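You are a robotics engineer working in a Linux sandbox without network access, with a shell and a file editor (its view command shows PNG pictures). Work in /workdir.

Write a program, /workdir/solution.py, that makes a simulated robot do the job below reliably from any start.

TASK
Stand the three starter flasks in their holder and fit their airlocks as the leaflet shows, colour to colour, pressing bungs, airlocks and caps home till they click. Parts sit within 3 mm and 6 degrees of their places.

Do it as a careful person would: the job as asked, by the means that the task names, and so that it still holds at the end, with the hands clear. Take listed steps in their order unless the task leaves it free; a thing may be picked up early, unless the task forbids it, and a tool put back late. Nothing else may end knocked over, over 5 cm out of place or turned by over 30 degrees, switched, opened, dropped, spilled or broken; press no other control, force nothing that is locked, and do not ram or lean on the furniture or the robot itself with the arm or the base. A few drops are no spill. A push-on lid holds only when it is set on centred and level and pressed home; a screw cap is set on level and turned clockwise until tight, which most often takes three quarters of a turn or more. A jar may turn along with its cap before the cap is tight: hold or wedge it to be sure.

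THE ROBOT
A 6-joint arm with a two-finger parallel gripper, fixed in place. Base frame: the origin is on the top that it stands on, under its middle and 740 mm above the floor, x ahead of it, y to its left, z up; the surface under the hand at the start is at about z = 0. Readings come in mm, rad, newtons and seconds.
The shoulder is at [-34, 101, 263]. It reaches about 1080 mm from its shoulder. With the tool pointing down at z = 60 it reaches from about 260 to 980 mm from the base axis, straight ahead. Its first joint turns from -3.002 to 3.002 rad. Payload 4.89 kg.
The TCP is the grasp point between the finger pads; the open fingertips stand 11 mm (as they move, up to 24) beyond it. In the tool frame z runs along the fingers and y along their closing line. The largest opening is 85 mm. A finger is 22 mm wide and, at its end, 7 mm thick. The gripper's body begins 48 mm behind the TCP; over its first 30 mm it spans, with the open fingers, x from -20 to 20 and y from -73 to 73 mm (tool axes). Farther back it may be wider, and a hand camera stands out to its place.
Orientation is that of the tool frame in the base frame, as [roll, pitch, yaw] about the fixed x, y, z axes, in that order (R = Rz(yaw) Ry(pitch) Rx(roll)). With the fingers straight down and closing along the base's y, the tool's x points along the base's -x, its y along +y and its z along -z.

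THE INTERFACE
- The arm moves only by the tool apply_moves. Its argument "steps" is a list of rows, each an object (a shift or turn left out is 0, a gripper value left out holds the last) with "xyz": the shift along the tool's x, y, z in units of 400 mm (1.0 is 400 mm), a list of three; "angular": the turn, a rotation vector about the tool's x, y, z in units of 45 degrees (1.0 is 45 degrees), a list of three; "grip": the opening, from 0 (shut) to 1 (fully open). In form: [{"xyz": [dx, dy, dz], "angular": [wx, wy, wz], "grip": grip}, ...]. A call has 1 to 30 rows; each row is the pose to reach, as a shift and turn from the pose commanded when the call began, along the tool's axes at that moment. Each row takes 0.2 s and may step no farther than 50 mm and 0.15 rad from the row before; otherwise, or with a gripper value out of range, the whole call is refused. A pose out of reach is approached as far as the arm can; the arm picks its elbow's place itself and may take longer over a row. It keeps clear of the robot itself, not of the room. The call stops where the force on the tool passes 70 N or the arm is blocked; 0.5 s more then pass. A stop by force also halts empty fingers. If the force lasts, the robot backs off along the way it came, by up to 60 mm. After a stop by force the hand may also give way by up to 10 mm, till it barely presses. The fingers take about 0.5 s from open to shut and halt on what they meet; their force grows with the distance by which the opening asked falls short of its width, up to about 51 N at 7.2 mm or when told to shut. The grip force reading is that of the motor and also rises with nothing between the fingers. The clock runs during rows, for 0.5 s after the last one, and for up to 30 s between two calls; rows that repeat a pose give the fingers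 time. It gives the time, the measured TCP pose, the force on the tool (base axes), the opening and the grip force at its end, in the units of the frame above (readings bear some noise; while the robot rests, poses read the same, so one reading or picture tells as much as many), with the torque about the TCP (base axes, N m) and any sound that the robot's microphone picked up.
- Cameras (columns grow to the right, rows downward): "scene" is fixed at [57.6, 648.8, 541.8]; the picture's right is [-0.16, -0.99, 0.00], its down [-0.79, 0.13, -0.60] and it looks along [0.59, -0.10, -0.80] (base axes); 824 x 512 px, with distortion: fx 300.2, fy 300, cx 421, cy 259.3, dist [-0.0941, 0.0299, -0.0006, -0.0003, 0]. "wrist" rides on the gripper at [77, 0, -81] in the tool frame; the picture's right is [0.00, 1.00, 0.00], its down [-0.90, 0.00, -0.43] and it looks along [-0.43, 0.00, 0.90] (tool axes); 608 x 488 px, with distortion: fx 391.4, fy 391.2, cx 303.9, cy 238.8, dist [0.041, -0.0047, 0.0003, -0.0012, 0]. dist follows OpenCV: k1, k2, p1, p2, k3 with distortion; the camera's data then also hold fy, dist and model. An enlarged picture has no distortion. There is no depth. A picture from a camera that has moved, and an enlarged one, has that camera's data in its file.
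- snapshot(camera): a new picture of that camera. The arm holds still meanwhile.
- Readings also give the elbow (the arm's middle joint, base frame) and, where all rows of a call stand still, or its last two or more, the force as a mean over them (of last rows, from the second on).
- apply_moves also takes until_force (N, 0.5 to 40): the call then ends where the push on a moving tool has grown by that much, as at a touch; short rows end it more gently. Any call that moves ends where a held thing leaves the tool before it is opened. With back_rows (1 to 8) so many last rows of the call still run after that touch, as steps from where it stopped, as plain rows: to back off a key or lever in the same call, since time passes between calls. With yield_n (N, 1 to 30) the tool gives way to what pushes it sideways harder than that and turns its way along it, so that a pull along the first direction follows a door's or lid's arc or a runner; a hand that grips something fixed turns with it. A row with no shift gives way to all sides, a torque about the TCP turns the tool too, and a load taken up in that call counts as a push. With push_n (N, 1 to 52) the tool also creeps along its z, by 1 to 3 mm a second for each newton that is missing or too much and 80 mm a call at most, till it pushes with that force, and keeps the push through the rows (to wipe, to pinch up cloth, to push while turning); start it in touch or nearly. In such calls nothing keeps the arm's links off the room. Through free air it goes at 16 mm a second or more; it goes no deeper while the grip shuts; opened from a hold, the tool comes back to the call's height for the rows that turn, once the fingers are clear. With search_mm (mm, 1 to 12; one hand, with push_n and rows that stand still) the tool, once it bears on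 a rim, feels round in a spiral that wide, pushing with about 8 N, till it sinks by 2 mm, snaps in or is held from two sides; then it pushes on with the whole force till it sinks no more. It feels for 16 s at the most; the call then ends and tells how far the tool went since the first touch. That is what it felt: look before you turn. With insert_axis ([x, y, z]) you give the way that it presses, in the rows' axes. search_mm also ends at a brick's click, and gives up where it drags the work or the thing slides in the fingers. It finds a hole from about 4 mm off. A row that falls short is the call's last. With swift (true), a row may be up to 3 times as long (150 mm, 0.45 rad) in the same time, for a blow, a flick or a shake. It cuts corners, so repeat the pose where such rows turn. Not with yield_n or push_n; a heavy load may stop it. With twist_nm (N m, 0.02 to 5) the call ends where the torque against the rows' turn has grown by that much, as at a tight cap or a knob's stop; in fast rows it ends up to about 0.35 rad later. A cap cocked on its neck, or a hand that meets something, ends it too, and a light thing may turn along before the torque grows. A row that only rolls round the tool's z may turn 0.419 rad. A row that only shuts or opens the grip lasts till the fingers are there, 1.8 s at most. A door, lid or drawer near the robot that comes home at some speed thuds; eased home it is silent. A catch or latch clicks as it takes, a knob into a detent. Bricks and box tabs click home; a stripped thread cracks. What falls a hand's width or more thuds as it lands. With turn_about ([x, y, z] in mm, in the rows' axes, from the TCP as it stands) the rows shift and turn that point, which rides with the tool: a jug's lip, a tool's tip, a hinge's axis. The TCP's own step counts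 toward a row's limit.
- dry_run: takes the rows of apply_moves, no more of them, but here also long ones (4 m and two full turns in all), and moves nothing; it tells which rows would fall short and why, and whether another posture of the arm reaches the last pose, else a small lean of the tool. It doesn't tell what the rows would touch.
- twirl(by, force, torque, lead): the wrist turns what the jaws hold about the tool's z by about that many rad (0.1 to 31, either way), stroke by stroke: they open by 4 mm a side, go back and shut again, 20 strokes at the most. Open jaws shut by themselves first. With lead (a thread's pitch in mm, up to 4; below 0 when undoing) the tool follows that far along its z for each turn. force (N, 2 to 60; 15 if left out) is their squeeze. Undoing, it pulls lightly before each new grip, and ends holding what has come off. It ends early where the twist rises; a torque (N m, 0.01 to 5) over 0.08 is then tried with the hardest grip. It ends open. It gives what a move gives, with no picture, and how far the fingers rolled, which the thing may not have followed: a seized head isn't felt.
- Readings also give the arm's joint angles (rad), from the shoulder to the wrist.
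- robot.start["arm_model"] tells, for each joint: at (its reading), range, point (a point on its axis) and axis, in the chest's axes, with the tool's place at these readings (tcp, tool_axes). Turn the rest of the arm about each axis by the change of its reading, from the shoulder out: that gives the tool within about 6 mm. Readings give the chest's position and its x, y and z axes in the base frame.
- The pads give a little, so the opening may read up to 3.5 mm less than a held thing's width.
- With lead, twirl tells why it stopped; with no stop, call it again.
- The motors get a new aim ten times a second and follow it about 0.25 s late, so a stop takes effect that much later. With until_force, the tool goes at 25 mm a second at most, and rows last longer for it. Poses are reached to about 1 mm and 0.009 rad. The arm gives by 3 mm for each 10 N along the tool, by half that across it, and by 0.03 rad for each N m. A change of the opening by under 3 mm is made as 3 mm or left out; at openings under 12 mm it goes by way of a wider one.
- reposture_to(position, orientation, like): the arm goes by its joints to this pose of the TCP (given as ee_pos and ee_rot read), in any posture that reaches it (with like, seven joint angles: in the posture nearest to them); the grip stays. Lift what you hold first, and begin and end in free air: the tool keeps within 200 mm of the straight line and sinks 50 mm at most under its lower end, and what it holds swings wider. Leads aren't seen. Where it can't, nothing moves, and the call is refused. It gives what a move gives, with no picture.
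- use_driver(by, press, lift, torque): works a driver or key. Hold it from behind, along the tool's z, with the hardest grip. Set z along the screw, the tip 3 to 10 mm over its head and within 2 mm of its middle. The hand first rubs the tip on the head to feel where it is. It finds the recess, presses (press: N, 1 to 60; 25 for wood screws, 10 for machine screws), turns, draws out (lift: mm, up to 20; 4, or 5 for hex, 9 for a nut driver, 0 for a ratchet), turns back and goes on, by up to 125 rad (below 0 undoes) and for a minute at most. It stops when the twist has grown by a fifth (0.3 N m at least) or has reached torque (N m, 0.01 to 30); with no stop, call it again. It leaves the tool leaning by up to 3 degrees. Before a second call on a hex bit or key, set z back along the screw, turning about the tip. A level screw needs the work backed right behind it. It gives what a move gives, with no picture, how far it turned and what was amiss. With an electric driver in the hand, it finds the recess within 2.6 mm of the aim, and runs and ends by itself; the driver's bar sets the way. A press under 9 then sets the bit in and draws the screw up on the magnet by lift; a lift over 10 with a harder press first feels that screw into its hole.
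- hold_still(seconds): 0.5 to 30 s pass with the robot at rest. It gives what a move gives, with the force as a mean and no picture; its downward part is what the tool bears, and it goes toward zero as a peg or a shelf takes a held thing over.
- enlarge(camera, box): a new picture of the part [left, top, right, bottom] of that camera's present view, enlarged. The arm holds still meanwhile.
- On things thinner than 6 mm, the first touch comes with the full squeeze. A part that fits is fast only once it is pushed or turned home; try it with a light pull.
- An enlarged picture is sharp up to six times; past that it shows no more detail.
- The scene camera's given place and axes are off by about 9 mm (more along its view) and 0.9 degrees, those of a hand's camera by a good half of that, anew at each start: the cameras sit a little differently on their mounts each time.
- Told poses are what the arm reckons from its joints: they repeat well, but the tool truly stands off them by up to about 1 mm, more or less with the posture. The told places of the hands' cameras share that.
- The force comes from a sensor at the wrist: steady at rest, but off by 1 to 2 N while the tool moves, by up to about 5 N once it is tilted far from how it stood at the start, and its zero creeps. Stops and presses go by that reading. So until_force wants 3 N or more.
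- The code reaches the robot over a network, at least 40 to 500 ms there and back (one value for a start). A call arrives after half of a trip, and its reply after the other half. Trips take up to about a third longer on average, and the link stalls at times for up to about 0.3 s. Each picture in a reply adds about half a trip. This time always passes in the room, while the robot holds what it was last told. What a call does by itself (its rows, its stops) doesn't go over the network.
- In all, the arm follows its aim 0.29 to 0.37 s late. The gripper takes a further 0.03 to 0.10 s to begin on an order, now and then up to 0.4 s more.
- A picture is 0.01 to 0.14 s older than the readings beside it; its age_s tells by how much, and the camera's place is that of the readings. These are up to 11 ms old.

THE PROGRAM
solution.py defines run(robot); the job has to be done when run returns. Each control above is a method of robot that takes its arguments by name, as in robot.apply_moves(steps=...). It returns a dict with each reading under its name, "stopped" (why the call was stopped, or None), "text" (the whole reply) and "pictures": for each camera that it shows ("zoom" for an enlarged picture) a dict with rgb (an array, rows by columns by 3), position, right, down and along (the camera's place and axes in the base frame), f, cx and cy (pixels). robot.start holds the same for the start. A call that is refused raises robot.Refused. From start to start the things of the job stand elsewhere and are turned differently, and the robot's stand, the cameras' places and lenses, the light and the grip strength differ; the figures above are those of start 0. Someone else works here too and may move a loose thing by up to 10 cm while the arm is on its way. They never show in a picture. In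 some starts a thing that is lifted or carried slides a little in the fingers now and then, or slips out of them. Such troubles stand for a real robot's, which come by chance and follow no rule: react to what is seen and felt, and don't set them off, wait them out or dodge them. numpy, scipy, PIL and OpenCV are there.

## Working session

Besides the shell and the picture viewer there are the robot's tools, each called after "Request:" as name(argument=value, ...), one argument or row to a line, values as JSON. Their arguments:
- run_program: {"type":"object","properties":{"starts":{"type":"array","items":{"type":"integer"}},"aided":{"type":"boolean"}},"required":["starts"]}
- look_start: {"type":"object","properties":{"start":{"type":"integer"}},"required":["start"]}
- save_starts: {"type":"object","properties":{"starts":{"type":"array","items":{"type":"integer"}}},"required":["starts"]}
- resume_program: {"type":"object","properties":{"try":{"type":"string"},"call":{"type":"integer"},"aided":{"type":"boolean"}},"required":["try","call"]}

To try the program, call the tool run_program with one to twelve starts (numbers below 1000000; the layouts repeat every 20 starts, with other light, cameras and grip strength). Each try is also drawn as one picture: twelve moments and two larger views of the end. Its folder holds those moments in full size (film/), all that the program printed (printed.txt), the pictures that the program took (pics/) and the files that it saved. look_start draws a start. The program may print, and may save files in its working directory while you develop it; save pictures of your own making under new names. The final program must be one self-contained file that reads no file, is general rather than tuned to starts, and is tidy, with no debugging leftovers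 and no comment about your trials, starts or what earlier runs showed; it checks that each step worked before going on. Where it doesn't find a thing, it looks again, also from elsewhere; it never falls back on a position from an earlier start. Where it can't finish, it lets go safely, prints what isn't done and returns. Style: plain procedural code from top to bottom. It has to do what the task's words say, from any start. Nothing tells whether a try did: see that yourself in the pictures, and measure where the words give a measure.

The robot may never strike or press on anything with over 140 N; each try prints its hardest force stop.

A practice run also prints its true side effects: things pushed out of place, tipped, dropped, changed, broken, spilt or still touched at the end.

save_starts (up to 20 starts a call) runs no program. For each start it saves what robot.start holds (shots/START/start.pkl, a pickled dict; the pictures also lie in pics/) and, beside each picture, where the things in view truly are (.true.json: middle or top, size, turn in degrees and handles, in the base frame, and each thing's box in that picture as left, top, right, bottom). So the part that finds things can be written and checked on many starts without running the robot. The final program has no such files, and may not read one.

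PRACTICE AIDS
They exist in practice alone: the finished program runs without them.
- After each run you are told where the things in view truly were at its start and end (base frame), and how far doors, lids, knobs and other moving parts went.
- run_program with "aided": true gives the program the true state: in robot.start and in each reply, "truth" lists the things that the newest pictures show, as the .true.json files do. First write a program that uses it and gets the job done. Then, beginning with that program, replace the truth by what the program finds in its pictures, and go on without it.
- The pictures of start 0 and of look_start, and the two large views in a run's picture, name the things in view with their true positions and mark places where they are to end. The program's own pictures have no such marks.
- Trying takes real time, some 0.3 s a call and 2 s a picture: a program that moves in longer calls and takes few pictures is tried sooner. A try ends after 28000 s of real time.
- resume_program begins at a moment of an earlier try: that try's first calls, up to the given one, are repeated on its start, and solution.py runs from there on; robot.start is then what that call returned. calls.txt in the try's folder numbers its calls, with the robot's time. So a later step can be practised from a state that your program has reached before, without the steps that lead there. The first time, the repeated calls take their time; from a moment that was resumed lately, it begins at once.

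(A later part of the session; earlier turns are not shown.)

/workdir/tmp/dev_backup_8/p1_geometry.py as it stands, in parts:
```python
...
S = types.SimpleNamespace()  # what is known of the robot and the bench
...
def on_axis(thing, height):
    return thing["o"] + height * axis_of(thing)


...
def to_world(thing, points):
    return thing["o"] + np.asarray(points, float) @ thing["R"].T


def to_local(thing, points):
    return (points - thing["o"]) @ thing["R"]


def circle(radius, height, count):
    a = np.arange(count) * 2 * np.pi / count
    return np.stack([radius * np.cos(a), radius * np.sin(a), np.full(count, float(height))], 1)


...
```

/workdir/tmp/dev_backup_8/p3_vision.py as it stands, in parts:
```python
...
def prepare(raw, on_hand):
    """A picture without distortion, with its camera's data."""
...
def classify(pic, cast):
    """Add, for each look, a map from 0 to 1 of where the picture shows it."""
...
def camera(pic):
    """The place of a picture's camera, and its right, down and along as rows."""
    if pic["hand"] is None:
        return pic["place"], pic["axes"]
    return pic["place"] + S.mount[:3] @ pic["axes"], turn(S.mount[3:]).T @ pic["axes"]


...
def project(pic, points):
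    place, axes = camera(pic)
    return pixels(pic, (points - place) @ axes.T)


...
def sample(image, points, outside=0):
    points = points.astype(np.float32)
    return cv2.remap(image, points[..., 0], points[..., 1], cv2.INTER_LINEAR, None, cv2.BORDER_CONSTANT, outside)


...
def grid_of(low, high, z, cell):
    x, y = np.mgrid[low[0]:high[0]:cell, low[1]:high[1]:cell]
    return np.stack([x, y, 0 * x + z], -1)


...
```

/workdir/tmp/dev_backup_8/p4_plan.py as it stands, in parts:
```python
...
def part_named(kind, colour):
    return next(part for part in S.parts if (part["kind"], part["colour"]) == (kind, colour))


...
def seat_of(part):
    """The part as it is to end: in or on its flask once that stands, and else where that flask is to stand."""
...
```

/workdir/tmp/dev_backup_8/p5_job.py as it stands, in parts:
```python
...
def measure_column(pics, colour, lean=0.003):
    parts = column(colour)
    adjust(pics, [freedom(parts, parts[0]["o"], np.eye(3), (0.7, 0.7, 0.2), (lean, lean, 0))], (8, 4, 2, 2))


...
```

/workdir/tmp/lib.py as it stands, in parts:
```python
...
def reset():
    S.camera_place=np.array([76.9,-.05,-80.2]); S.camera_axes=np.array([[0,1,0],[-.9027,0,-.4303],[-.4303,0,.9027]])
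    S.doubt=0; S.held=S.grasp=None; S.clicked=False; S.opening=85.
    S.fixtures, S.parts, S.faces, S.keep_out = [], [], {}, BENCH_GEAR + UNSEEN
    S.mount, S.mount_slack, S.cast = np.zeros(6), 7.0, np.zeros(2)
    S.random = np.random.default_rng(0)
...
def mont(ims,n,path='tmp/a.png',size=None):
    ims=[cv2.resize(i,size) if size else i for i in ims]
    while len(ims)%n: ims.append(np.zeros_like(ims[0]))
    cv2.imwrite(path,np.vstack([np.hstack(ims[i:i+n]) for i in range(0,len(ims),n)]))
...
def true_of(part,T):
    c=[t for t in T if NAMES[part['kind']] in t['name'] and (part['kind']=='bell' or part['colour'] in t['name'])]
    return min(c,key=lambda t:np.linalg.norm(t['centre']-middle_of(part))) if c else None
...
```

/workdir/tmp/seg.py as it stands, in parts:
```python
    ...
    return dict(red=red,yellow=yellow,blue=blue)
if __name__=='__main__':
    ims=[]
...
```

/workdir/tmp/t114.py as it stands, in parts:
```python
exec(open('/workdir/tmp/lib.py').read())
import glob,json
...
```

Request:
run_program(
  starts=[1074,1075,1076,1077,1078,1079,1080,1081,1083,1084],
  aided=true,
)

```text
start 1074: the program ran to its end; ended at 655 s after 336 calls; force stops 0; side effects: none; picture: runs/099_start1074/film.png
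truly, at the start (base frame, mm): red taped flask middle [280.0, 293.0, 70.0], turned -144.0 degrees; white airlock bell middle [39.0, 632.0, 21.0], turned -114.0 degrees; yellow taped flask middle [10.0, 472.0, 70.0], turned 58.0 degrees; white airlock bell middle [17.0, 562.0, 21.0], turned -154.0 degrees; blue taped flask middle [126.0, 236.0, 70.0], turned 70.0 degrees; white airlock bell middle [279.0, 775.0, 21.0], turned -34.0 degrees; red bung middle [75.0, 934.0, 16.0], turned -167.0 degrees; red banded airlock middle [164.0, 646.0, 25.0], turned -125.0 degrees; red dust cap middle [111.0, 787.0, 6.0], turned 4.0 degrees; yellow bung middle [191.0, 808.0, 16.0], turned -64.0 degrees; yellow banded airlock middle [324.0, 659.0, 17.0], turned 38.0 degrees; yellow dust cap middle [-148.0, 853.0, 6.0], turned 8.0 degrees; blue bung middle [163.0, 914.0, 16.0], turned -62.0 degrees; blue banded airlock middle [32.0, 766.0, 17.0], turned -172.0 degrees; blue dust cap middle [375.0, 812.0, 6.0], turned -44.0 degrees; airlock leaflet middle [-179.0, 493.0, 133.0], turned 95.0 degrees
truly, at the end (base frame, mm): red taped flask middle [143.0, 432.0, 76.0], turned -114.0 degrees; white airlock bell middle [136.0, 548.0, 187.0], turned -120.0 degrees; yellow taped flask middle [141.0, 544.0, 78.0], turned 81.0 degrees; white airlock bell middle [142.0, 433.0, 185.0], turned 173.0 degrees; blue taped flask middle [143.0, 648.0, 76.0], turned 148.0 degrees; white airlock bell middle [143.0, 649.0, 185.0], turned -25.0 degrees; red bung middle [143.0, 432.0, 142.0], turned -91.0 degrees; red banded airlock middle [143.0, 432.0, 177.0], turned -89.0 degrees; red dust cap middle [111.0, 787.0, 6.0], turned 4.0 degrees; yellow bung middle [138.0, 547.0, 144.0], turned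 -72.0 degrees; yellow banded airlock middle [136.0, 549.0, 179.0], turned -23.0 degrees; yellow dust cap middle [-148.0, 853.0, 6.0], turned 8.0 degrees; blue bung middle [143.0, 648.0, 142.0], turned -3.0 degrees; blue banded airlock middle [143.0, 648.0, 177.0], turned 62.0 degrees; blue dust cap middle [375.0, 812.0, 6.0], turned -44.0 degrees; airlock leaflet middle [-187.0, 491.0, 133.0], turned 94.0 degrees
yellow flask: the arm was stopped on its way (stopped in row 5: the held thing left the tool; the commanded pose is now the measured one)
Not done: red cap, yellow cap, blue cap

start 1075: the program ran to its end; ended at 521 s after 295 calls; force stops 0; side effects: none; picture: runs/099_start1075/film.png
truly, at the start (base frame, mm): red taped flask middle [447.0, 385.0, 70.0], turned -64.0 degrees; white airlock bell middle [138.0, 962.0, 21.0], turned 99.0 degrees; yellow taped flask middle [118.0, 437.0, 70.0], turned 105.0 degrees; white airlock bell middle [333.0, 545.0, 21.0], turned -144.0 degrees; blue taped flask middle [267.0, 169.0, 70.0], turned 116.0 degrees; white airlock bell middle [105.0, 707.0, 21.0], turned -54.0 degrees; red bung middle [185.0, 845.0, 16.0], turned -90.0 degrees; red banded airlock middle [-33.0, 869.0, 17.0], turned -174.0 degrees; red dust cap middle [109.0, 623.0, 6.0], turned -146.0 degrees; yellow bung middle [318.0, 917.0, 16.0], turned 63.0 degrees; yellow banded airlock middle [231.0, 630.0, 25.0], turned 110.0 degrees; yellow dust cap middle [164.0, 778.0, 6.0], turned -161.0 degrees; blue bung middle [124.0, 539.0, 16.0], turned 143.0 degrees; blue banded airlock middle [352.0, 779.0, 17.0], turned 113.0 degrees; blue dust cap middle [446.0, 836.0, 6.0], turned -22.0 degrees; long dip tube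 middle [306.0, -108.0, 128.0], turned 90.0 degrees
truly, at the end (base frame, mm): red taped flask middle [244.0, 431.0, 76.0], turned -43.0 degrees; white airlock bell middle [234.0, 548.0, 187.0], turned 17.0 degrees; yellow taped flask middle [241.0, 544.0, 78.0], turned 104.0 degrees; white airlock bell middle [242.0, 647.0, 185.0], turned -133.0 degrees; blue taped flask middle [243.0, 647.0, 76.0], turned -150.0 degrees; white airlock bell middle [244.0, 432.0, 185.0], turned -81.0 degrees; red bung middle [244.0, 431.0, 142.0], turned -106.0 degrees; red banded airlock middle [244.0, 431.0, 177.0], turned 33.0 degrees; red dust cap middle [109.0, 623.0, 6.0], turned -146.0 degrees; yellow bung middle [238.0, 548.0, 144.0], turned 107.0 degrees; yellow banded airlock middle [237.0, 550.0, 179.0], turned 23.0 degrees; yellow dust cap middle [164.0, 778.0, 6.0], turned -161.0 degrees; blue bung middle [243.0, 647.0, 142.0], turned 135.0 degrees; blue banded airlock middle [243.0, 647.0, 177.0], turned -5.0 degrees; blue dust cap middle [446.0, 836.0, 6.0], turned -22.0 degrees; airlock leaflet middle [-76.0, 520.0, 133.0], turned 86.0 degrees
Not done: red cap, yellow cap, blue cap

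start 1076: the program ran to its end; ended at 532 s after 273 calls; force stops 0; side effects: none; picture: runs/099_start1076/film.png
truly, at the start (base frame, mm): red taped flask middle [373.0, 252.0, 70.0], turned -106.0 degrees; white airlock bell middle [109.0, 917.0, 21.0], turned 95.0 degrees; yellow taped flask middle [49.0, 553.0, 70.0], turned 83.0 degrees; white airlock bell middle [16.0, 691.0, 21.0], turned -10.0 degrees; blue taped flask middle [52.0, 396.0, 70.0], turned -71.0 degrees; white airlock bell middle [262.0, 860.0, 21.0], turned -73.0 degrees; red bung middle [71.0, 651.0, 16.0], turned 25.0 degrees; red banded airlock middle [114.0, 837.0, 17.0], turned -87.0 degrees; red dust cap middle [310.0, 620.0, 6.0], turned 147.0 degrees; yellow bung middle [132.0, 778.0, 16.0], turned -10.0 degrees; yellow banded airlock middle [70.0, 717.0, 17.0], turned 92.0 degrees; yellow dust cap middle [297.0, 743.0, 6.0], turned -147.0 degrees; blue bung middle [410.0, 943.0, 16.0], turned -180.0 degrees; blue banded airlock middle [237.0, 807.0, 17.0], turned 125.0 degrees; blue dust cap middle [103.0, 873.0, 6.0], turned -86.0 degrees
truly, at the end (base frame, mm): red taped flask middle [192.0, 432.0, 76.0], turned -71.0 degrees; white airlock bell middle [187.0, 550.0, 187.0], turned 82.0 degrees; yellow taped flask middle [192.0, 544.0, 78.0], turned 59.0 degrees; white airlock bell middle [191.0, 433.0, 185.0], turned -40.0 degrees; blue taped flask middle [193.0, 648.0, 76.0], turned -77.0 degrees; white airlock bell middle [192.0, 648.0, 185.0], turned -68.0 degrees; red bung middle [192.0, 432.0, 142.0], turned 2.0 degrees; red banded airlock middle [192.0, 432.0, 177.0], turned 57.0 degrees; red dust cap middle [310.0, 620.0, 6.0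], turned 147.0 degrees; yellow bung middle [189.0, 548.0, 144.0], turned -19.0 degrees; yellow banded airlock middle [187.0, 550.0, 179.0], turned -4.0 degrees; yellow dust cap middle [297.0, 743.0, 6.0], turned -147.0 degrees; blue bung middle [193.0, 648.0, 142.0], turned -50.0 degrees; blue banded airlock middle [193.0, 648.0, 177.0], turned 170.0 degrees; blue dust cap middle [103.0, 875.0, 6.0], turned -86.0 degrees; airlock leaflet middle [-144.0, 507.0, 133.0], turned 92.0 degrees
Not done: red cap, yellow cap, blue cap

start 1077: the program ran to its end; ended at 432 s after 260 calls; force stops 0; side effects: none; picture: runs/099_start1077/film.png
truly, at the start (base frame, mm): red taped flask middle [-6.0, 394.0, 70.0], turned 9.0 degrees; white airlock bell middle [337.0, 773.0, 21.0], turned -2.0 degrees; yellow taped flask middle [129.0, 314.0, 70.0], turned 72.0 degrees; white airlock bell middle [174.0, 932.0, 21.0], turned -174.0 degrees; blue taped flask middle [-34.0, 225.0, 70.0], turned 94.0 degrees; white airlock bell middle [229.0, 754.0, 21.0], turned 131.0 degrees; red bung middle [169.0, 875.0, 16.0], turned 176.0 degrees; red banded airlock middle [58.0, 655.0, 17.0], turned 155.0 degrees; red dust cap middle [-22.0, 587.0, 6.0], turned -170.0 degrees; yellow bung middle [121.0, 803.0, 16.0], turned -29.0 degrees; yellow banded airlock middle [-41.0, 717.0, 17.0], turned 71.0 degrees; yellow dust cap middle [385.0, 655.0, 6.0], turned 56.0 degrees; blue bung middle [232.0, 452.0, 16.0], turned -45.0 degrees; blue banded airlock middle [-11.0, 496.0, 17.0], turned -22.0 degrees; blue dust cap middle [-200.0, 897.0, 6.0], turned 19.0 degrees
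truly, at the end (base frame, mm): red taped flask middle [143.0, 432.0, 76.0], turned -9.0 degrees; white airlock bell middle [143.0, 432.0, 185.0], turned 11.0 degrees; yellow taped flask middle [142.0, 544.0, 78.0], turned 14.0 degrees; white airlock bell middle [144.0, 650.0, 185.0], turned -103.0 degrees; blue taped flask middle [143.0, 648.0, 76.0], turned -13.0 degrees; white airlock bell middle [139.0, 551.0, 187.0], turned 129.0 degrees; red bung middle [143.0, 432.0, 142.0], turned 161.0 degrees; red banded airlock middle [143.0, 432.0, 177.0], turned 43.0 degrees; red dust cap middle [-22.0, 587.0, 6.0], turned -170.0 degrees; yellow bung middle [140.0, 549.0, 144.0], turned -37.0 degrees; yellow banded airlock middle [138.0, 551.0, 179.0], turned 0.0 degrees; yellow dust cap middle [385.0, 655.0, 6.0], turned 56.0 degrees; blue bung middle [143.0, 648.0, 142.0], turned -60.0 degrees; blue banded airlock middle [143.0, 648.0, 177.0], turned -7.0 degrees; blue dust cap middle [-200.0, 897.0, 6.0], turned 19.0 degrees; airlock leaflet middle [-191.0, 540.0, 133.0], turned 90.0 degrees
Not done: red cap, yellow cap, blue cap

start 1078: the program ran to its end; ended at 521 s after 294 calls; force stops 0; side effects: none; picture: runs/099_start1078/film.png
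truly, at the start (base frame, mm): red taped flask middle [298.0, 501.0, 70.0], turned -26.0 degrees; white airlock bell middle [148.0, 751.0, 21.0], turned -94.0 degrees; yellow taped flask middle [-9.0, 361.0, 70.0], turned 6.0 degrees; white airlock bell middle [184.0, 855.0, 21.0], turned -180.0 degrees; blue taped flask middle [134.0, 172.0, 70.0], turned 64.0 degrees; white airlock bell middle [-24.0, 537.0, 21.0], turned -44.0 degrees; red bung middle [46.0, 877.0, 16.0], turned -12.0 degrees; red banded airlock middle [-164.0, 730.0, 17.0], turned 119.0 degrees; red dust cap middle [273.0, 667.0, 6.0], turned 1.0 degrees; yellow bung middle [200.0, 797.0, 16.0], turned -7.0 degrees; yellow banded airlock middle [-35.0, 832.0, 55.0], turned 95.0 degrees; yellow dust cap middle [-11.0, 606.0, 6.0], turned -39.0 degrees; blue bung middle [19.0, 474.0, 16.0], turned 95.0 degrees; blue banded airlock middle [363.0, 725.0, 17.0], turned 17.0 degrees; blue dust cap middle [276.0, 823.0, 6.0], turned -136.0 degrees; airlock leaflet middle [-186.0, 449.0, 133.0], turned 88.0 degrees
truly, at the end (base frame, mm): red taped flask middle [143.0, 382.0, 76.0], turned -22.0 degrees; white airlock bell middle [136.0, 504.0, 187.0], turned -101.0 degrees; yellow taped flask middle [142.0, 494.0, 79.0], turned -11.0 degrees; white airlock bell middle [143.0, 596.0, 185.0], turned 172.0 degrees; blue taped flask middle [142.0, 598.0, 76.0], turned 167.0 degrees; white airlock bell middle [144.0, 384.0, 185.0], turned -11.0 degrees; red bung middle [143.0, 382.0, 142.0], turned -27.0 degrees; red banded airlock middle [143.0, 382.0, 177.0], turned 162.0 degrees; red dust cap middle [273.0, 667.0, 6.0], turned 1.0 degrees; yellow bung middle [140.0, 499.0, 144.0], turned -6.0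 degrees; yellow banded airlock middle [138.0, 501.0, 179.0], turned 81.0 degrees; yellow dust cap middle [-11.0, 606.0, 6.0], turned -39.0 degrees; blue bung middle [142.0, 598.0, 142.0], turned 88.0 degrees; blue banded airlock middle [142.0, 598.0, 177.0], turned 29.0 degrees; blue dust cap middle [276.0, 823.0, 6.0], turned -136.0 degrees; airlock leaflet middle [-186.0, 449.0, 133.0], turned 88.0 degrees
blue flask: it slipped from the fingers
blue flask: the fingers did not take it
blue flask: it slipped from the fingers
Not done: red cap, yellow cap, blue cap

start 1079: the program ran to its end; ended at 490 s after 294 calls; force stops 0; side effects: none; picture: runs/099_start1079/film.png
truly, at the start (base frame, mm): red taped flask middle [184.0, 307.0, 70.0], turned -8.0 degrees; white airlock bell middle [147.0, 768.0, 21.0], turned -46.0 degrees; yellow taped flask middle [361.0, 371.0, 70.0], turned -40.0 degrees; white airlock bell middle [16.0, 680.0, 21.0], turned -5.0 degrees; blue taped flask middle [56.0, 206.0, 70.0], turned 127.0 degrees; white airlock bell middle [243.0, 776.0, 21.0], turned 59.0 degrees; red bung middle [434.0, 830.0, 16.0], turned 86.0 degrees; red banded airlock middle [263.0, 933.0, 17.0], turned -27.0 degrees; red dust cap middle [381.0, 551.0, 6.0], turned 50.0 degrees; yellow bung middle [328.0, 829.0, 16.0], turned -52.0 degrees; yellow banded airlock middle [107.0, 470.0, 23.0], turned 167.0 degrees; yellow dust cap middle [411.0, 710.0, 6.0], turned 67.0 degrees; blue bung middle [122.0, 925.0, 16.0], turned 131.0 degrees; blue banded airlock middle [204.0, 668.0, 25.0], turned 5.0 degrees; blue dust cap middle [-154.0, 739.0, 6.0], turned -42.0 degrees
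truly, at the end (base frame, mm): red taped flask middle [194.0, 432.0, 76.0], turned 4.0 degrees; white airlock bell middle [183.0, 552.0, 187.0], turned -61.0 degrees; yellow taped flask middle [191.0, 544.0, 78.0], turned -9.0 degrees; white airlock bell middle [194.0, 432.0, 185.0], turned -32.0 degrees; blue taped flask middle [194.0, 648.0, 76.0], turned 31.0 degrees; white airlock bell middle [193.0, 649.0, 185.0], turned 64.0 degrees; red bung middle [194.0, 432.0, 142.0], turned 18.0 degrees; red banded airlock middle [194.0, 432.0, 177.0], turned -40.0 degrees; red dust cap middle [381.0, 551.0, 6.0], turned 50.0 degrees; yellow bung middle [188.0, 547.0, 144.0], turned -52.0 degrees; yellow banded airlock middle [186.0, 550.0, 179.0], turned -35.0 degrees; yellow dust cap middle [411.0, 710.0, 6.0], turned 67.0 degrees; blue bung middle [194.0, 648.0, 142.0], turned 62.0 degrees; blue banded airlock middle [194.0, 648.0, 177.0], turned -152.0 degrees; blue dust cap middle [-154.0, 739.0, 6.0], turned -42.0 degrees; airlock leaflet middle [-129.0, 464.0, 133.0], turned 90.0 degrees
yellow flask: the fingers did not take it
Not done: red cap, yellow cap, blue cap

start 1080: the program ran to its end; ended at 462 s after 285 calls; force stops 0; side effects: none; picture: runs/099_start1080/film.png
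truly, at the start (base frame, mm): red taped flask middle [356.0, 444.0, 70.0], turned -66.0 degrees; white airlock bell middle [352.0, 734.0, 21.0], turned -94.0 degrees; yellow taped flask middle [47.0, 235.0, 70.0], turned -85.0 degrees; white airlock bell middle [188.0, 726.0, 21.0], turned 113.0 degrees; blue taped flask middle [353.0, 239.0, 70.0], turned -109.0 degrees; white airlock bell middle [250.0, 835.0, 21.0], turned 175.0 degrees; red bung middle [305.0, 884.0, 16.0], turned -151.0 degrees; red banded airlock middle [27.0, 585.0, 17.0], turned -156.0 degrees; red dust cap middle [115.0, 711.0, 6.0], turned 88.0 degrees; yellow bung middle [124.0, 875.0, 16.0], turned -176.0 degrees; yellow banded airlock middle [66.0, 434.0, 17.0], turned -171.0 degrees; yellow dust cap middle [179.0, 781.0, 6.0], turned -75.0 degrees; blue bung middle [88.0, 615.0, 16.0], turned -131.0 degrees; blue banded airlock middle [195.0, 612.0, 25.0], turned -57.0 degrees; blue dust cap middle [190.0, 852.0, 6.0], turned 75.0 degrees
truly, at the end (base frame, mm): red taped flask middle [193.0, 383.0, 76.0], turned -55.0 degrees; white airlock bell middle [192.0, 598.0, 185.0], turned -81.0 degrees; yellow taped flask middle [189.0, 494.0, 78.0], turned -31.0 degrees; white airlock bell middle [183.0, 504.0, 187.0], turned 115.0 degrees; blue taped flask middle [191.0, 598.0, 76.0], turned -57.0 degrees; white airlock bell middle [193.0, 384.0, 185.0], turned 159.0 degrees; red bung middle [193.0, 383.0, 142.0], turned -165.0 degrees; red banded airlock middle [193.0, 383.0, 177.0], turned 29.0 degrees; red dust cap middle [115.0, 711.0, 6.0], turned 88.0 degrees; yellow bung middle [186.0, 498.0, 144.0], turned 168.0 degrees; yellow banded airlock middle [184.0, 500.0, 179.0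], turned -26.0 degrees; yellow dust cap middle [179.0, 781.0, 6.0], turned -75.0 degrees; blue bung middle [191.0, 598.0, 142.0], turned -136.0 degrees; blue banded airlock middle [191.0, 598.0, 177.0], turned -29.0 degrees; blue dust cap middle [190.0, 852.0, 6.0], turned 75.0 degrees; airlock leaflet middle [-130.0, 454.0, 133.0], turned 93.0 degrees
red bung: the fingers did not take it
Not done: red cap, yellow cap, blue cap

start 1081: the program ran to its end; ended at 544 s after 282 calls; force stops 0; side effects: none; picture: runs/099_start1081/film.png
truly, at the start (base frame, mm): red taped flask middle [1093.0, -148.0, 70.0], turned -129.0 degrees; white airlock bell middle [798.0, -151.0, 21.0], turned -102.0 degrees; yellow taped flask middle [945.0, -374.0, 70.0], turned -95.0 degrees; white airlock bell middle [573.0, -144.0, 21.0], turned -166.0 degrees; blue taped flask middle [771.0, -21.0, 70.0], turned 78.0 degrees; white airlock bell middle [709.0, -391.0, 21.0], turned 94.0 degrees; red bung middle [398.0, -164.0, 16.0], turned -30.0 degrees; red banded airlock middle [497.0, -213.0, 17.0], turned 162.0 degrees; red dust cap middle [397.0, -265.0, 6.0], turned 17.0 degrees; yellow bung middle [648.0, -366.0, 16.0], turned -7.0 degrees; yellow banded airlock middle [805.0, -349.0, 22.0], turned -48.0 degrees; yellow dust cap middle [654.0, -120.0, 6.0], turned 107.0 degrees; blue bung middle [547.0, -526.0, 16.0], turned -122.0 degrees; blue banded airlock middle [521.0, -318.0, 17.0], turned 95.0 degrees; blue dust cap middle [407.0, -347.0, 6.0], turned 23.0 degrees; grain hopper middle [215.0, -322.0, 50.0], turned -90.0 degrees
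truly, at the end (base frame, mm): red taped flask middle [868.0, -258.0, 76.0], turned -75.0 degrees; white airlock bell middle [652.0, -259.0, 185.0], turned -102.0 degrees; yellow taped flask middle [757.0, -259.0, 78.0], turned 36.0 degrees; white airlock bell middle [751.0, -266.0, 187.0], turned -165.0 degrees; blue taped flask middle [651.0, -257.0, 76.0], turned 54.0 degrees; white airlock bell middle [868.0, -258.0, 185.0], turned 118.0 degrees; red bung middle [868.0, -258.0, 142.0], turned -15.0 degrees; red banded airlock middle [868.0, -258.0, 177.0], turned 106.0 degrees; red dust cap middle [397.0, -265.0, 6.0], turned 17.0 degrees; yellow bung middle [753.0, -263.0, 144.0], turned 1.0 degrees; yellow banded airlock middle [751.0, -265.0, 179.0], turned 98.0 degrees; yellow dust cap middle [654.0, -120.0, 6.0], turned 107.0 degrees; blue bung middle [651.0, -257.0, 142.0], turned -100.0 degrees; blue banded airlock middle [651.0, -257.0, 177.0], turned 136.0 degrees; blue dust cap middle [407.0, -347.0, 6.0], turned 23.0 degrees; airlock stand middle [455.0, -422.0, 18.0], turned -180.0 degrees
Not done: red cap, yellow cap, blue cap

start 1083: the program ran to its end; ended at 446 s after 267 calls; force stops 0; side effects: none; picture: runs/099_start1083/film.png
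truly, at the start (base frame, mm): red taped flask middle [320.0, 476.0, 70.0], turned -90.0 degrees; white airlock bell middle [321.0, 753.0, 21.0], turned 43.0 degrees; yellow taped flask middle [40.0, 406.0, 70.0], turned 128.0 degrees; white airlock bell middle [93.0, 698.0, 21.0], turned 109.0 degrees; blue taped flask middle [73.0, 221.0, 70.0], turned -52.0 degrees; white airlock bell middle [340.0, 708.0, 21.0], turned -31.0 degrees; red bung middle [132.0, 807.0, 16.0], turned -111.0 degrees; red banded airlock middle [-163.0, 856.0, 17.0], turned 125.0 degrees; red dust cap middle [81.0, 532.0, 6.0], turned 19.0 degrees; yellow bung middle [235.0, 811.0, 16.0], turned 20.0 degrees; yellow banded airlock middle [-14.0, 570.0, 17.0], turned 172.0 degrees; yellow dust cap middle [366.0, 625.0, 6.0], turned 26.0 degrees; blue bung middle [147.0, 721.0, 16.0], turned -104.0 degrees; blue banded airlock middle [191.0, 610.0, 25.0], turned -94.0 degrees; blue dust cap middle [108.0, 879.0, 6.0], turned 166.0 degrees
truly, at the end (base frame, mm): red taped flask middle [192.0, 384.0, 76.0], turned -85.0 degrees; white airlock bell middle [187.0, 501.0, 187.0], turned 47.0 degrees; yellow taped flask middle [190.0, 494.0, 78.0], turned 126.0 degrees; white airlock bell middle [192.0, 384.0, 185.0], turned 113.0 degrees; blue taped flask middle [191.0, 599.0, 76.0], turned -146.0 degrees; white airlock bell middle [191.0, 600.0, 185.0], turned -18.0 degrees; red bung middle [192.0, 384.0, 142.0], turned -141.0 degrees; red banded airlock middle [192.0, 384.0, 177.0], turned -30.0 degrees; red dust cap middle [81.0, 532.0, 6.0], turned 19.0 degrees; yellow bung middle [187.0, 499.0, 144.0], turned 14.0 degrees; yellow banded airlock middle [186.0, 501.0, 179.0],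 turned -38.0 degrees; yellow dust cap middle [366.0, 625.0, 6.0], turned 26.0 degrees; blue bung middle [191.0, 599.0, 142.0], turned -111.0 degrees; blue banded airlock middle [191.0, 599.0, 177.0], turned 27.0 degrees; airlock leaflet middle [-143.0, 490.0, 133.0], turned 90.0 degrees
Not done: red cap, yellow cap, blue cap

start 1084: the program ran to its end; ended at 493 s after 288 calls; force stops 0; side effects: none; picture: runs/099_start1084/film.png
truly, at the start (base frame, mm): red taped flask middle [1006.0, -309.0, 70.0], turned -111.0 degrees; white airlock bell middle [372.0, -313.0, 21.0], turned -36.0 degrees; yellow taped flask middle [838.0, -378.0, 70.0], turned -21.0 degrees; white airlock bell middle [405.0, -500.0, 21.0], turned 10.0 degrees; blue taped flask middle [1009.0, -155.0, 70.0], turned -78.0 degrees; white airlock bell middle [573.0, -280.0, 21.0], turned -109.0 degrees; red bung middle [526.0, -82.0, 16.0], turned 104.0 degrees; red banded airlock middle [471.0, -206.0, 17.0], turned 95.0 degrees; red dust cap middle [479.0, -286.0, 6.0], turned 59.0 degrees; yellow bung middle [733.0, -380.0, 16.0], turned -132.0 degrees; yellow banded airlock middle [659.0, -248.0, 25.0], turned -127.0 degrees; yellow dust cap middle [635.0, -88.0, 6.0], turned 29.0 degrees; blue bung middle [724.0, -70.0, 16.0], turned -85.0 degrees; blue banded airlock middle [448.0, -367.0, 17.0], turned -107.0 degrees; blue dust cap middle [391.0, -573.0, 6.0], turned 86.0 degrees; grain hopper middle [215.0, -322.0, 50.0], turned -90.0 degrees
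truly, at the end (base frame, mm): red taped flask middle [868.0, -257.0, 76.0], turned -60.0 degrees; white airlock bell middle [752.0, -268.0, 188.0], turned 3.0 degrees; yellow taped flask middle [758.0, -259.0, 79.0], turned -19.0 degrees; white airlock bell middle [869.0, -258.0, 185.0], turned 52.0 degrees; blue taped flask middle [652.0, -257.0, 76.0], turned 166.0 degrees; white airlock bell middle [653.0, -257.0, 185.0], turned -101.0 degrees; red bung middle [868.0, -257.0, 142.0], turned 105.0 degrees; red banded airlock middle [868.0, -257.0, 177.0], turned 116.0 degrees; red dust cap middle [479.0, -286.0, 6.0], turned 59.0 degrees; yellow bung middle [754.0, -263.0, 145.0], turned -122.0 degrees; yellow banded airlock middle [752.0, -266.0, 180.0], turned 122.0 degrees; yellow dust cap middle [635.0, -88.0, 6.0], turned 29.0 degrees; blue bung middle [652.0, -257.0, 142.0], turned -100.0 degrees; blue banded airlock middle [652.0, -257.0, 177.0], turned 176.0 degrees; blue dust cap middle [391.0, -573.0, 6.0], turned 86.0 degrees; airlock stand middle [455.0, -422.0, 18.0], turned 180.0 degrees
Not done: red cap, yellow cap, blue cap
```

```bash
cd /workdir; cat > tmp/t115.py <<'E'
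exec(open('/workdir/tmp/lib.py').read())
import glob,json
reset()
def load(f):
    raw,z,st,T,c=pickle.load(open(f,'rb')); S.faces={}; vars(S).update(st)
    pic=classify(prepare(raw,True),S.cast); zoom=prepare(z,True)
    part=part_named('bell',c); measure_column([pic],c); seat=seat_of(part)
    A=true_of(part_named('airlock',c),T); B=true_of(part,[t for t in T if 'white' in t['name']])
    true=to_local(seat,seat['o']+np.array(B['centre'])-A['centre'])[:2] if A and B and np.linalg.norm(np.array(B['centre'])-A['centre'])<15 else np.zeros(2)*np.nan
    return pic,zoom,seat,true,c
def ring(pic,seat,radii,gap=0.35,soft=5):
    grid=grid_of((-5,-5),(5.1,5.1),0,0.2).reshape(-1,1,3)
    rgb=cv2.GaussianBlur(pic['rgb'],(0,0),1.2)
    score=0
    for r,h,w in radii:
        a,b=(sample(rgb,project(pic,to_world(seat,grid+circle(r+s*gap,h,72)))) for s in (-1,1))
        score=score+w*np.tanh(np.linalg.norm(a-b,axis=-1)/soft).mean(1)
    return grid[score.argmax(),0], score
if __name__=='__main__':
  ims=[]
  for f in sorted(glob.glob(f'runs/{sys.argv[1]}/log/z*.pkl')):
    pic,zoom,seat,true,c=load(f)
    b,sc=ring(zoom,seat,[(9,42,1),(11,40,1),(10,41,-1),(8,42,-1)],soft=8)
    r,sr=ring(zoom,seat,[(17.05,60,1)],soft=25)
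    grid=grid_of((-5,-5),(5.1,5.1),0,0.2).reshape(-1,3)
    print(f[5:18],c[:3],'cam',to_local(seat,camera(pic)[0]).round(),'bell',b[:2],round(sc.max(),2),round(sc[np.linalg.norm(grid-b,axis=1)>1].max(),2),'rim',r[:2],round(sr.max(),2),'true',true,'err',(b-r)[:2]-true)
    im=np.clip(zoom['rgb'][:,:,::-1],0,255).astype(np.uint8).copy()
    for o,rr,h in ((b,9,42),(b,11,40),(r,17.05,60)):
        for q in project(zoom,to_world(seat,o+circle(rr,h,12))): cv2.circle(im,tuple(np.round(q).astype(int)),2,(0,160,0),-1)
    m=project(zoom,on_axis(seat,50)).astype(int)
    cr=im[max(m[1]-190,0):m[1]+190,max(m[0]-190,0):m[0]+190]; cr=cv2.resize(cr,(300,300),interpolation=cv2.INTER_AREA); cv2.putText(cr,f[14:18],(2,14),0,0.5,(0,0,255)); ims.append(cr)
  mont(ims[:36],6)
E
python tmp/t115.py '099*'
```

```text
099_start1074 blu cam [-10.   8. 250.] bell [ 1.6 -0.4] 1.51 0.54 rim [ 0.2 -0.2] 0.94 true [1.01 0.01] err [ 0.39 -0.21]
099_start1074 yel cam [  5.  -3. 250.] bell [-1.2 -0.4] 1.48 0.5 rim [ 0.4 -0.6] 0.99 true [-1.43 -0.4 ] err [-0.17  0.6 ]
099_start1074 red cam [ 16.   6. 250.] bell [0.8 1. ] 1.41 0.63 rim [ 0.  -0.2] 0.94 true [1.03 1.03] err [-0.23  0.17]
099_start1075 blu cam [  9. -16. 249.] bell [0. 1.] 1.41 0.58 rim [-0.2 -0.2] 0.98 true [-0.03  0.99] err [0.23 0.21]
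099_start1075 yel cam [ -1.   1. 250.] bell [-2.   1.8] 1.42 0.46 rim [ 0.  -0.4] 0.98 true [-2.5   2.63] err [ 0.5  -0.43]
099_start1075 red cam [ 17.   4. 250.] bell [0.6 0. ] 1.45 0.52 rim [-0.2 -0.2] 0.92 true [ 0.98 -0.  ] err [-0.18  0.2 ]
099_start1076 blu cam [  9.  -4. 253.] bell [0.  0.6] 1.36 0.53 rim [-0.2  0. ] 0.97 true [0.01 0.94] err [ 0.19 -0.34]
099_start1076 yel cam [ -3.   3. 253.] bell [-1.   0.8] 1.36 0.6 rim [-0.4  0.2] 0.98 true [-0.54 -0.39] err [-0.06  0.99]
099_start1076 red cam [ -2. -10. 253.] bell [0. 1.] 1.36 0.49 rim [-0.2 -0.2] 0.99 true [0.98 0.96] err [-0.78  0.24]
099_start1077 blu cam [ 11.  12. 249.] bell [ 1.6 -0.8] 1.54 0.52 rim [ 0.2 -0.2] 0.95 true [ 2.01 -0.99] err [-0.61  0.39]
099_start1077 yel cam [  2.  -0. 250.] bell [-0.8 -1.4] 1.53 0.51 rim [ 0.4 -0.6] 0.98 true [-0.54 -1.28] err [-0.66  0.48]
099_start1077 red cam [  3.  15. 250.] bell [ 0.  -0.4] 1.53 0.5 rim [ 0.2 -0.2] 0.95 true [0.01 0.02] err [-0.21 -0.22]
099_start1078 blu cam [ 13.  -1. 253.] bell [-2.  -0.6] 1.62 0.51 rim [-0.2 -0.4] 0.97 true [-1.98 -1.01] err [0.18 0.81]
099_start1078 yel cam [ -4.  -1. 254.] bell [2.4 1.8] 1.61 0.52 rim [ 0.  -0.4] 0.97 true [2.42 1.68] err [-0.02  0.52]
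099_start1078 red cam [-14.   6. 253.] bell [ 1.8 -1.2] 1.63 0.5 rim [ 0.  -0.2] 0.94 true [ 2.   -0.99] err [-0.2  -0.01]
099_start1079 blu cam [ 12.   6. 241.] bell [0.6 0. ] 1.46 0.56 rim [ 0.2 -0.4] 0.94 true [1.02 0.99] err [-0.62 -0.59]
099_start1079 yel cam [ -5.   0. 240.] bell [2.2 2.8] 1.46 0.46 rim [ 0.2 -0.4] 0.98 true [1.53 2.59] err [0.47 0.61]
099_start1079 red cam [ -7.  15. 239.] bell [ 0.4 -0.8] 1.49 0.49 rim [ 0.  -0.4] 0.92 true [-0.    0.01] err [ 0.4  -0.41]
099_start1080 blu cam [-15.   6. 246.] bell [-0.8 -0.8] 1.58 0.52 rim [0. 0.] 0.93 true [ 0.   -1.01] err [-0.8   0.21]
099_start1080 yel cam [ -2.  -4. 247.] bell [3.6 0.2] 1.54 0.59 rim [ 0.  -0.8] 0.97 true [3.49 0.57] err [0.11 0.43]
099_start1080 red cam [ -2.  14. 246.] bell [ 0.4 -0.6] 1.55 0.5 rim [ 0.2 -0.4] 0.97 true [ 1.   -0.01] err [-0.8  -0.19]
099_start1081 red cam [-13.   3. 246.] bell [-0.2  0.8] 1.4 0.54 rim [0. 0.] 0.96 true [-0.01 -0.03] err [-0.19  0.83]
099_start1081 yel cam [ -3.   5. 246.] bell [-0.8  1.2] 1.38 0.57 rim [-0.4  0.4] 1.0 true [-0.45  0.51] err [0.05 0.29]
099_start1081 blu cam [  8.  -5. 247.] bell [-1.2  1. ] 1.38 0.47 rim [-0.2 -0.2] 0.97 true [-0.99  1.99] err [-0.01 -0.79]
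099_start1083 blu cam [ 13.  -3. 243.] bell [ 0.8 -0.2] 1.51 0.54 rim [ 0.  -0.2] 0.97 true [ 1.   -0.02] err [-0.2   0.02]
099_start1083 yel cam [ -3.  -4. 244.] bell [-1.4 -1.2] 1.54 0.51 rim [-0.6 -0.6] 0.96 true [-0.52 -1.37] err [-0.28  0.77]
099_start1083 red cam [ -9.   7. 244.] bell [ 0.4 -0.6] 1.51 0.48 rim [0.  0.2] 0.88 true [-0.01 -0.01] err [ 0.41 -0.79]
099_start1084 red cam [ 11.  -1. 244.] bell [-1.2  0.4] 1.53 0.57 rim [ 0.  -0.4] 0.95 true [-1.01  1.  ] err [-0.19 -0.2 ]
099_start1084 yel cam [ -5.  -0. 245.] bell [-0.2  1.4] 1.54 0.56 rim [-0.2 -0.2] 0.99 true [-0.51  1.39] err [0.51 0.21]
099_start1084 blu cam [ 13.  -2. 244.] bell [-0.2 -0.4] 1.53 0.59 rim [ 0.2 -0.4] 0.96 true [-1.  0.] err [ 0.6 -0. ]
```

View /workdir/tmp/a.png

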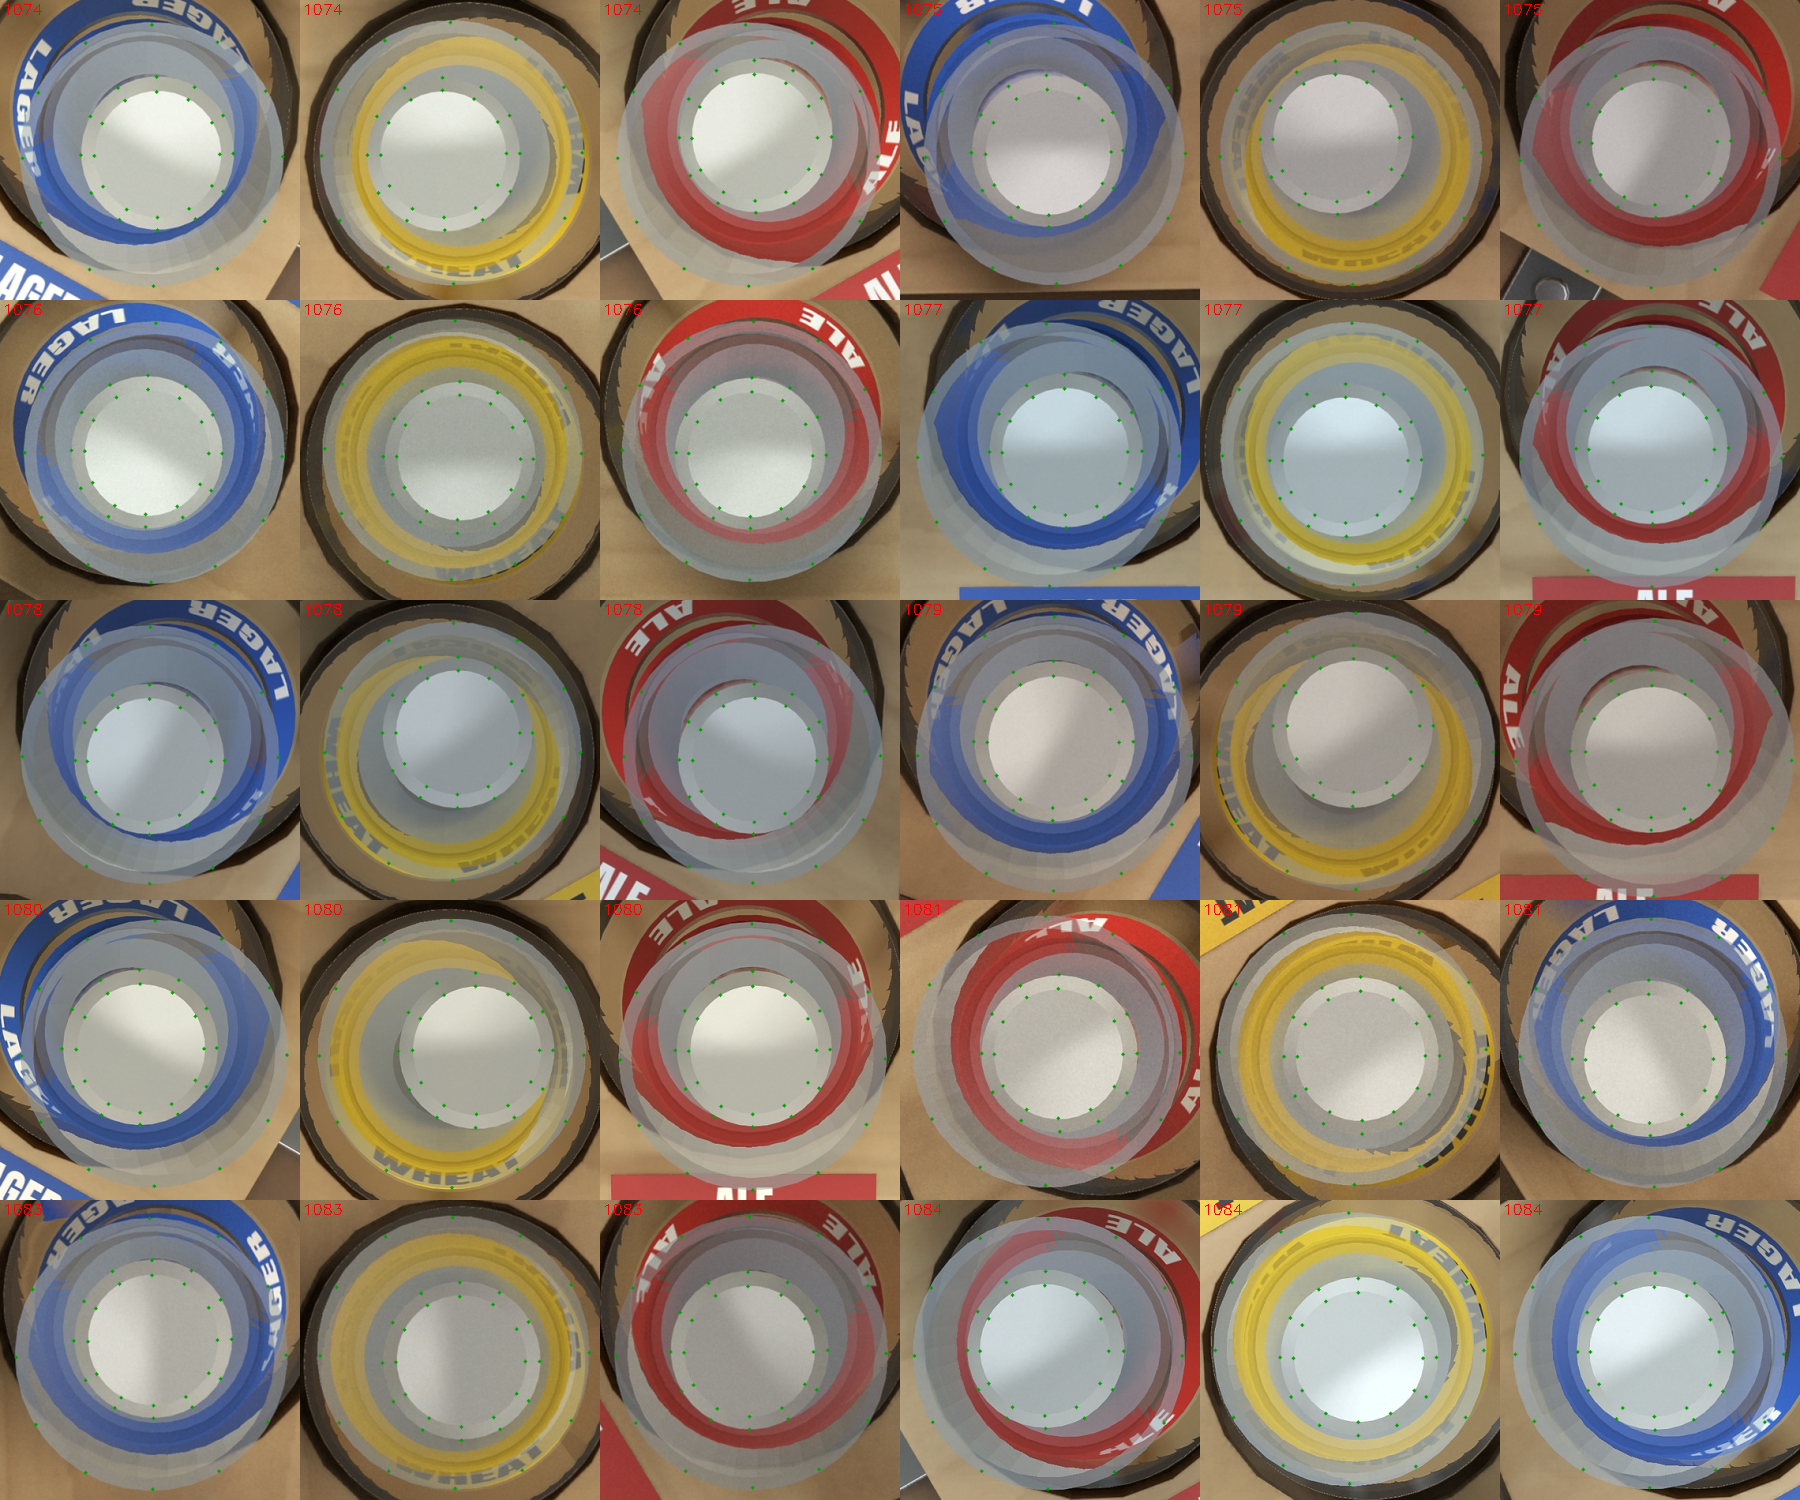

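```bash
cd /workdir; cp -r dev tmp/dev_backup_9; sed -n 330,539p dev/p3_vision.py | grep -n "^def \|^# ---" ; tail -32 dev/p3_vision.py; cat tmp/ed.py
```

```text
5:def grid_of(low, high, z, cell):
10:def find_holder(pics, low=(-500, -1100), high=(1150, 1100), cell=6.0):
18:def stand_pattern(x, y):
24:def leaflet_pattern(x, y):
31:def find_fixtures(pics):
47:def on_table(thing, shift=12):
51:def at_rest(thing):
64:def backdrop(pic, thing):
80:def match(pic, layers, thing, search):
107:def hole_mismatch(pic, thing):
116:def tell_ends(pic, part):
130:def likeness(pics, thing, backdrops=None):
139:def colour_shown(pic, part):
147:def resting_poses(kind, place, fallen):
160:def find_part(pics, thing, near=None, fallen=False):
201:def weigh(fit, amount):
205:def level_out(pics, thing):
                guess = dict(thing, R=align(UP, axis), flat=False)
                guess["o"] = at_height(pic, centre, z + mark * axis[2]) - mark * axis
                search = int(max(width, height) / 2 + (20 if kind == "flask" else 4) * scale)
                fit, _, shift = match(pic, layers, guess, min(search, 90))
                guess["o"] = at_height(pic, centre + shift, z + mark * axis[2]) - mark * axis
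                found.append((fit - 0.5 * hole_mismatch(pic, guess), guess))
            guesses += [(fit, guess) for fit, guess in sorted(found, key=lambda g: -g[0])[:3]
                        if fit > 0.05 and is_on_bench(middle_of(guess), fallen)]
    guesses = [guess for _, guess in sorted(guesses, key=lambda g: -g[0])[:24]]
    guesses.sort(key=lambda guess: -weigh(*likeness(pics, guess, backdrops)))
    best, before = (0.25, None), dict(thing)
    for guess in guesses[:3]:
        thing.update(guess)
        adjust(pics, [at_rest(thing)], (8, 4, 2))
        best = max(best, (weigh(*likeness(pics, thing, backdrops)), dict(thing)), key=lambda b: b[0])
    thing.update(best[1] or before)
    if best[1] is not None:
        thing["state"] = "loose"
        level_out(pics, thing)
    return best[1] is not None


def weigh(fit, amount):
    return fit * amount / (amount + 0.3)


def level_out(pics, thing):
    """An airlock that all but lies flat on the table does lie flat."""
    if thing["kind"] == "airlock" and abs(axis_of(thing)[2]) < 0.1 and on_axis(thing, 64)[2] < 19.5:
        middle, axis = on_axis(thing, 64), unit(axis_of(thing) * (1, 1, 0))
        thing.update(o=np.r_[middle[:2], 17] - 64 * axis, R=align(UP, axis), flat=True)
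        adjust(pics, [at_rest(thing)], (3, 2))
class Ed:
    def __init__(s,f): s.f='/workdir/dev/'+f+'.py'; s.s=open(s.f).read()
    def rep(s,a,b):
        assert s.s.count(a)==1,(s.s.count(a),a)
        s.s=s.s.replace(a,b); open(s.f,'w').write(s.s)
    def between(s,a,b,new):
        i=s.s.index(a); j=s.s.index(b,i) if b else len(s.s)
        s.s=s.s[:i]+new+s.s[j:]; open(s.f,'w').write(s.s)
```

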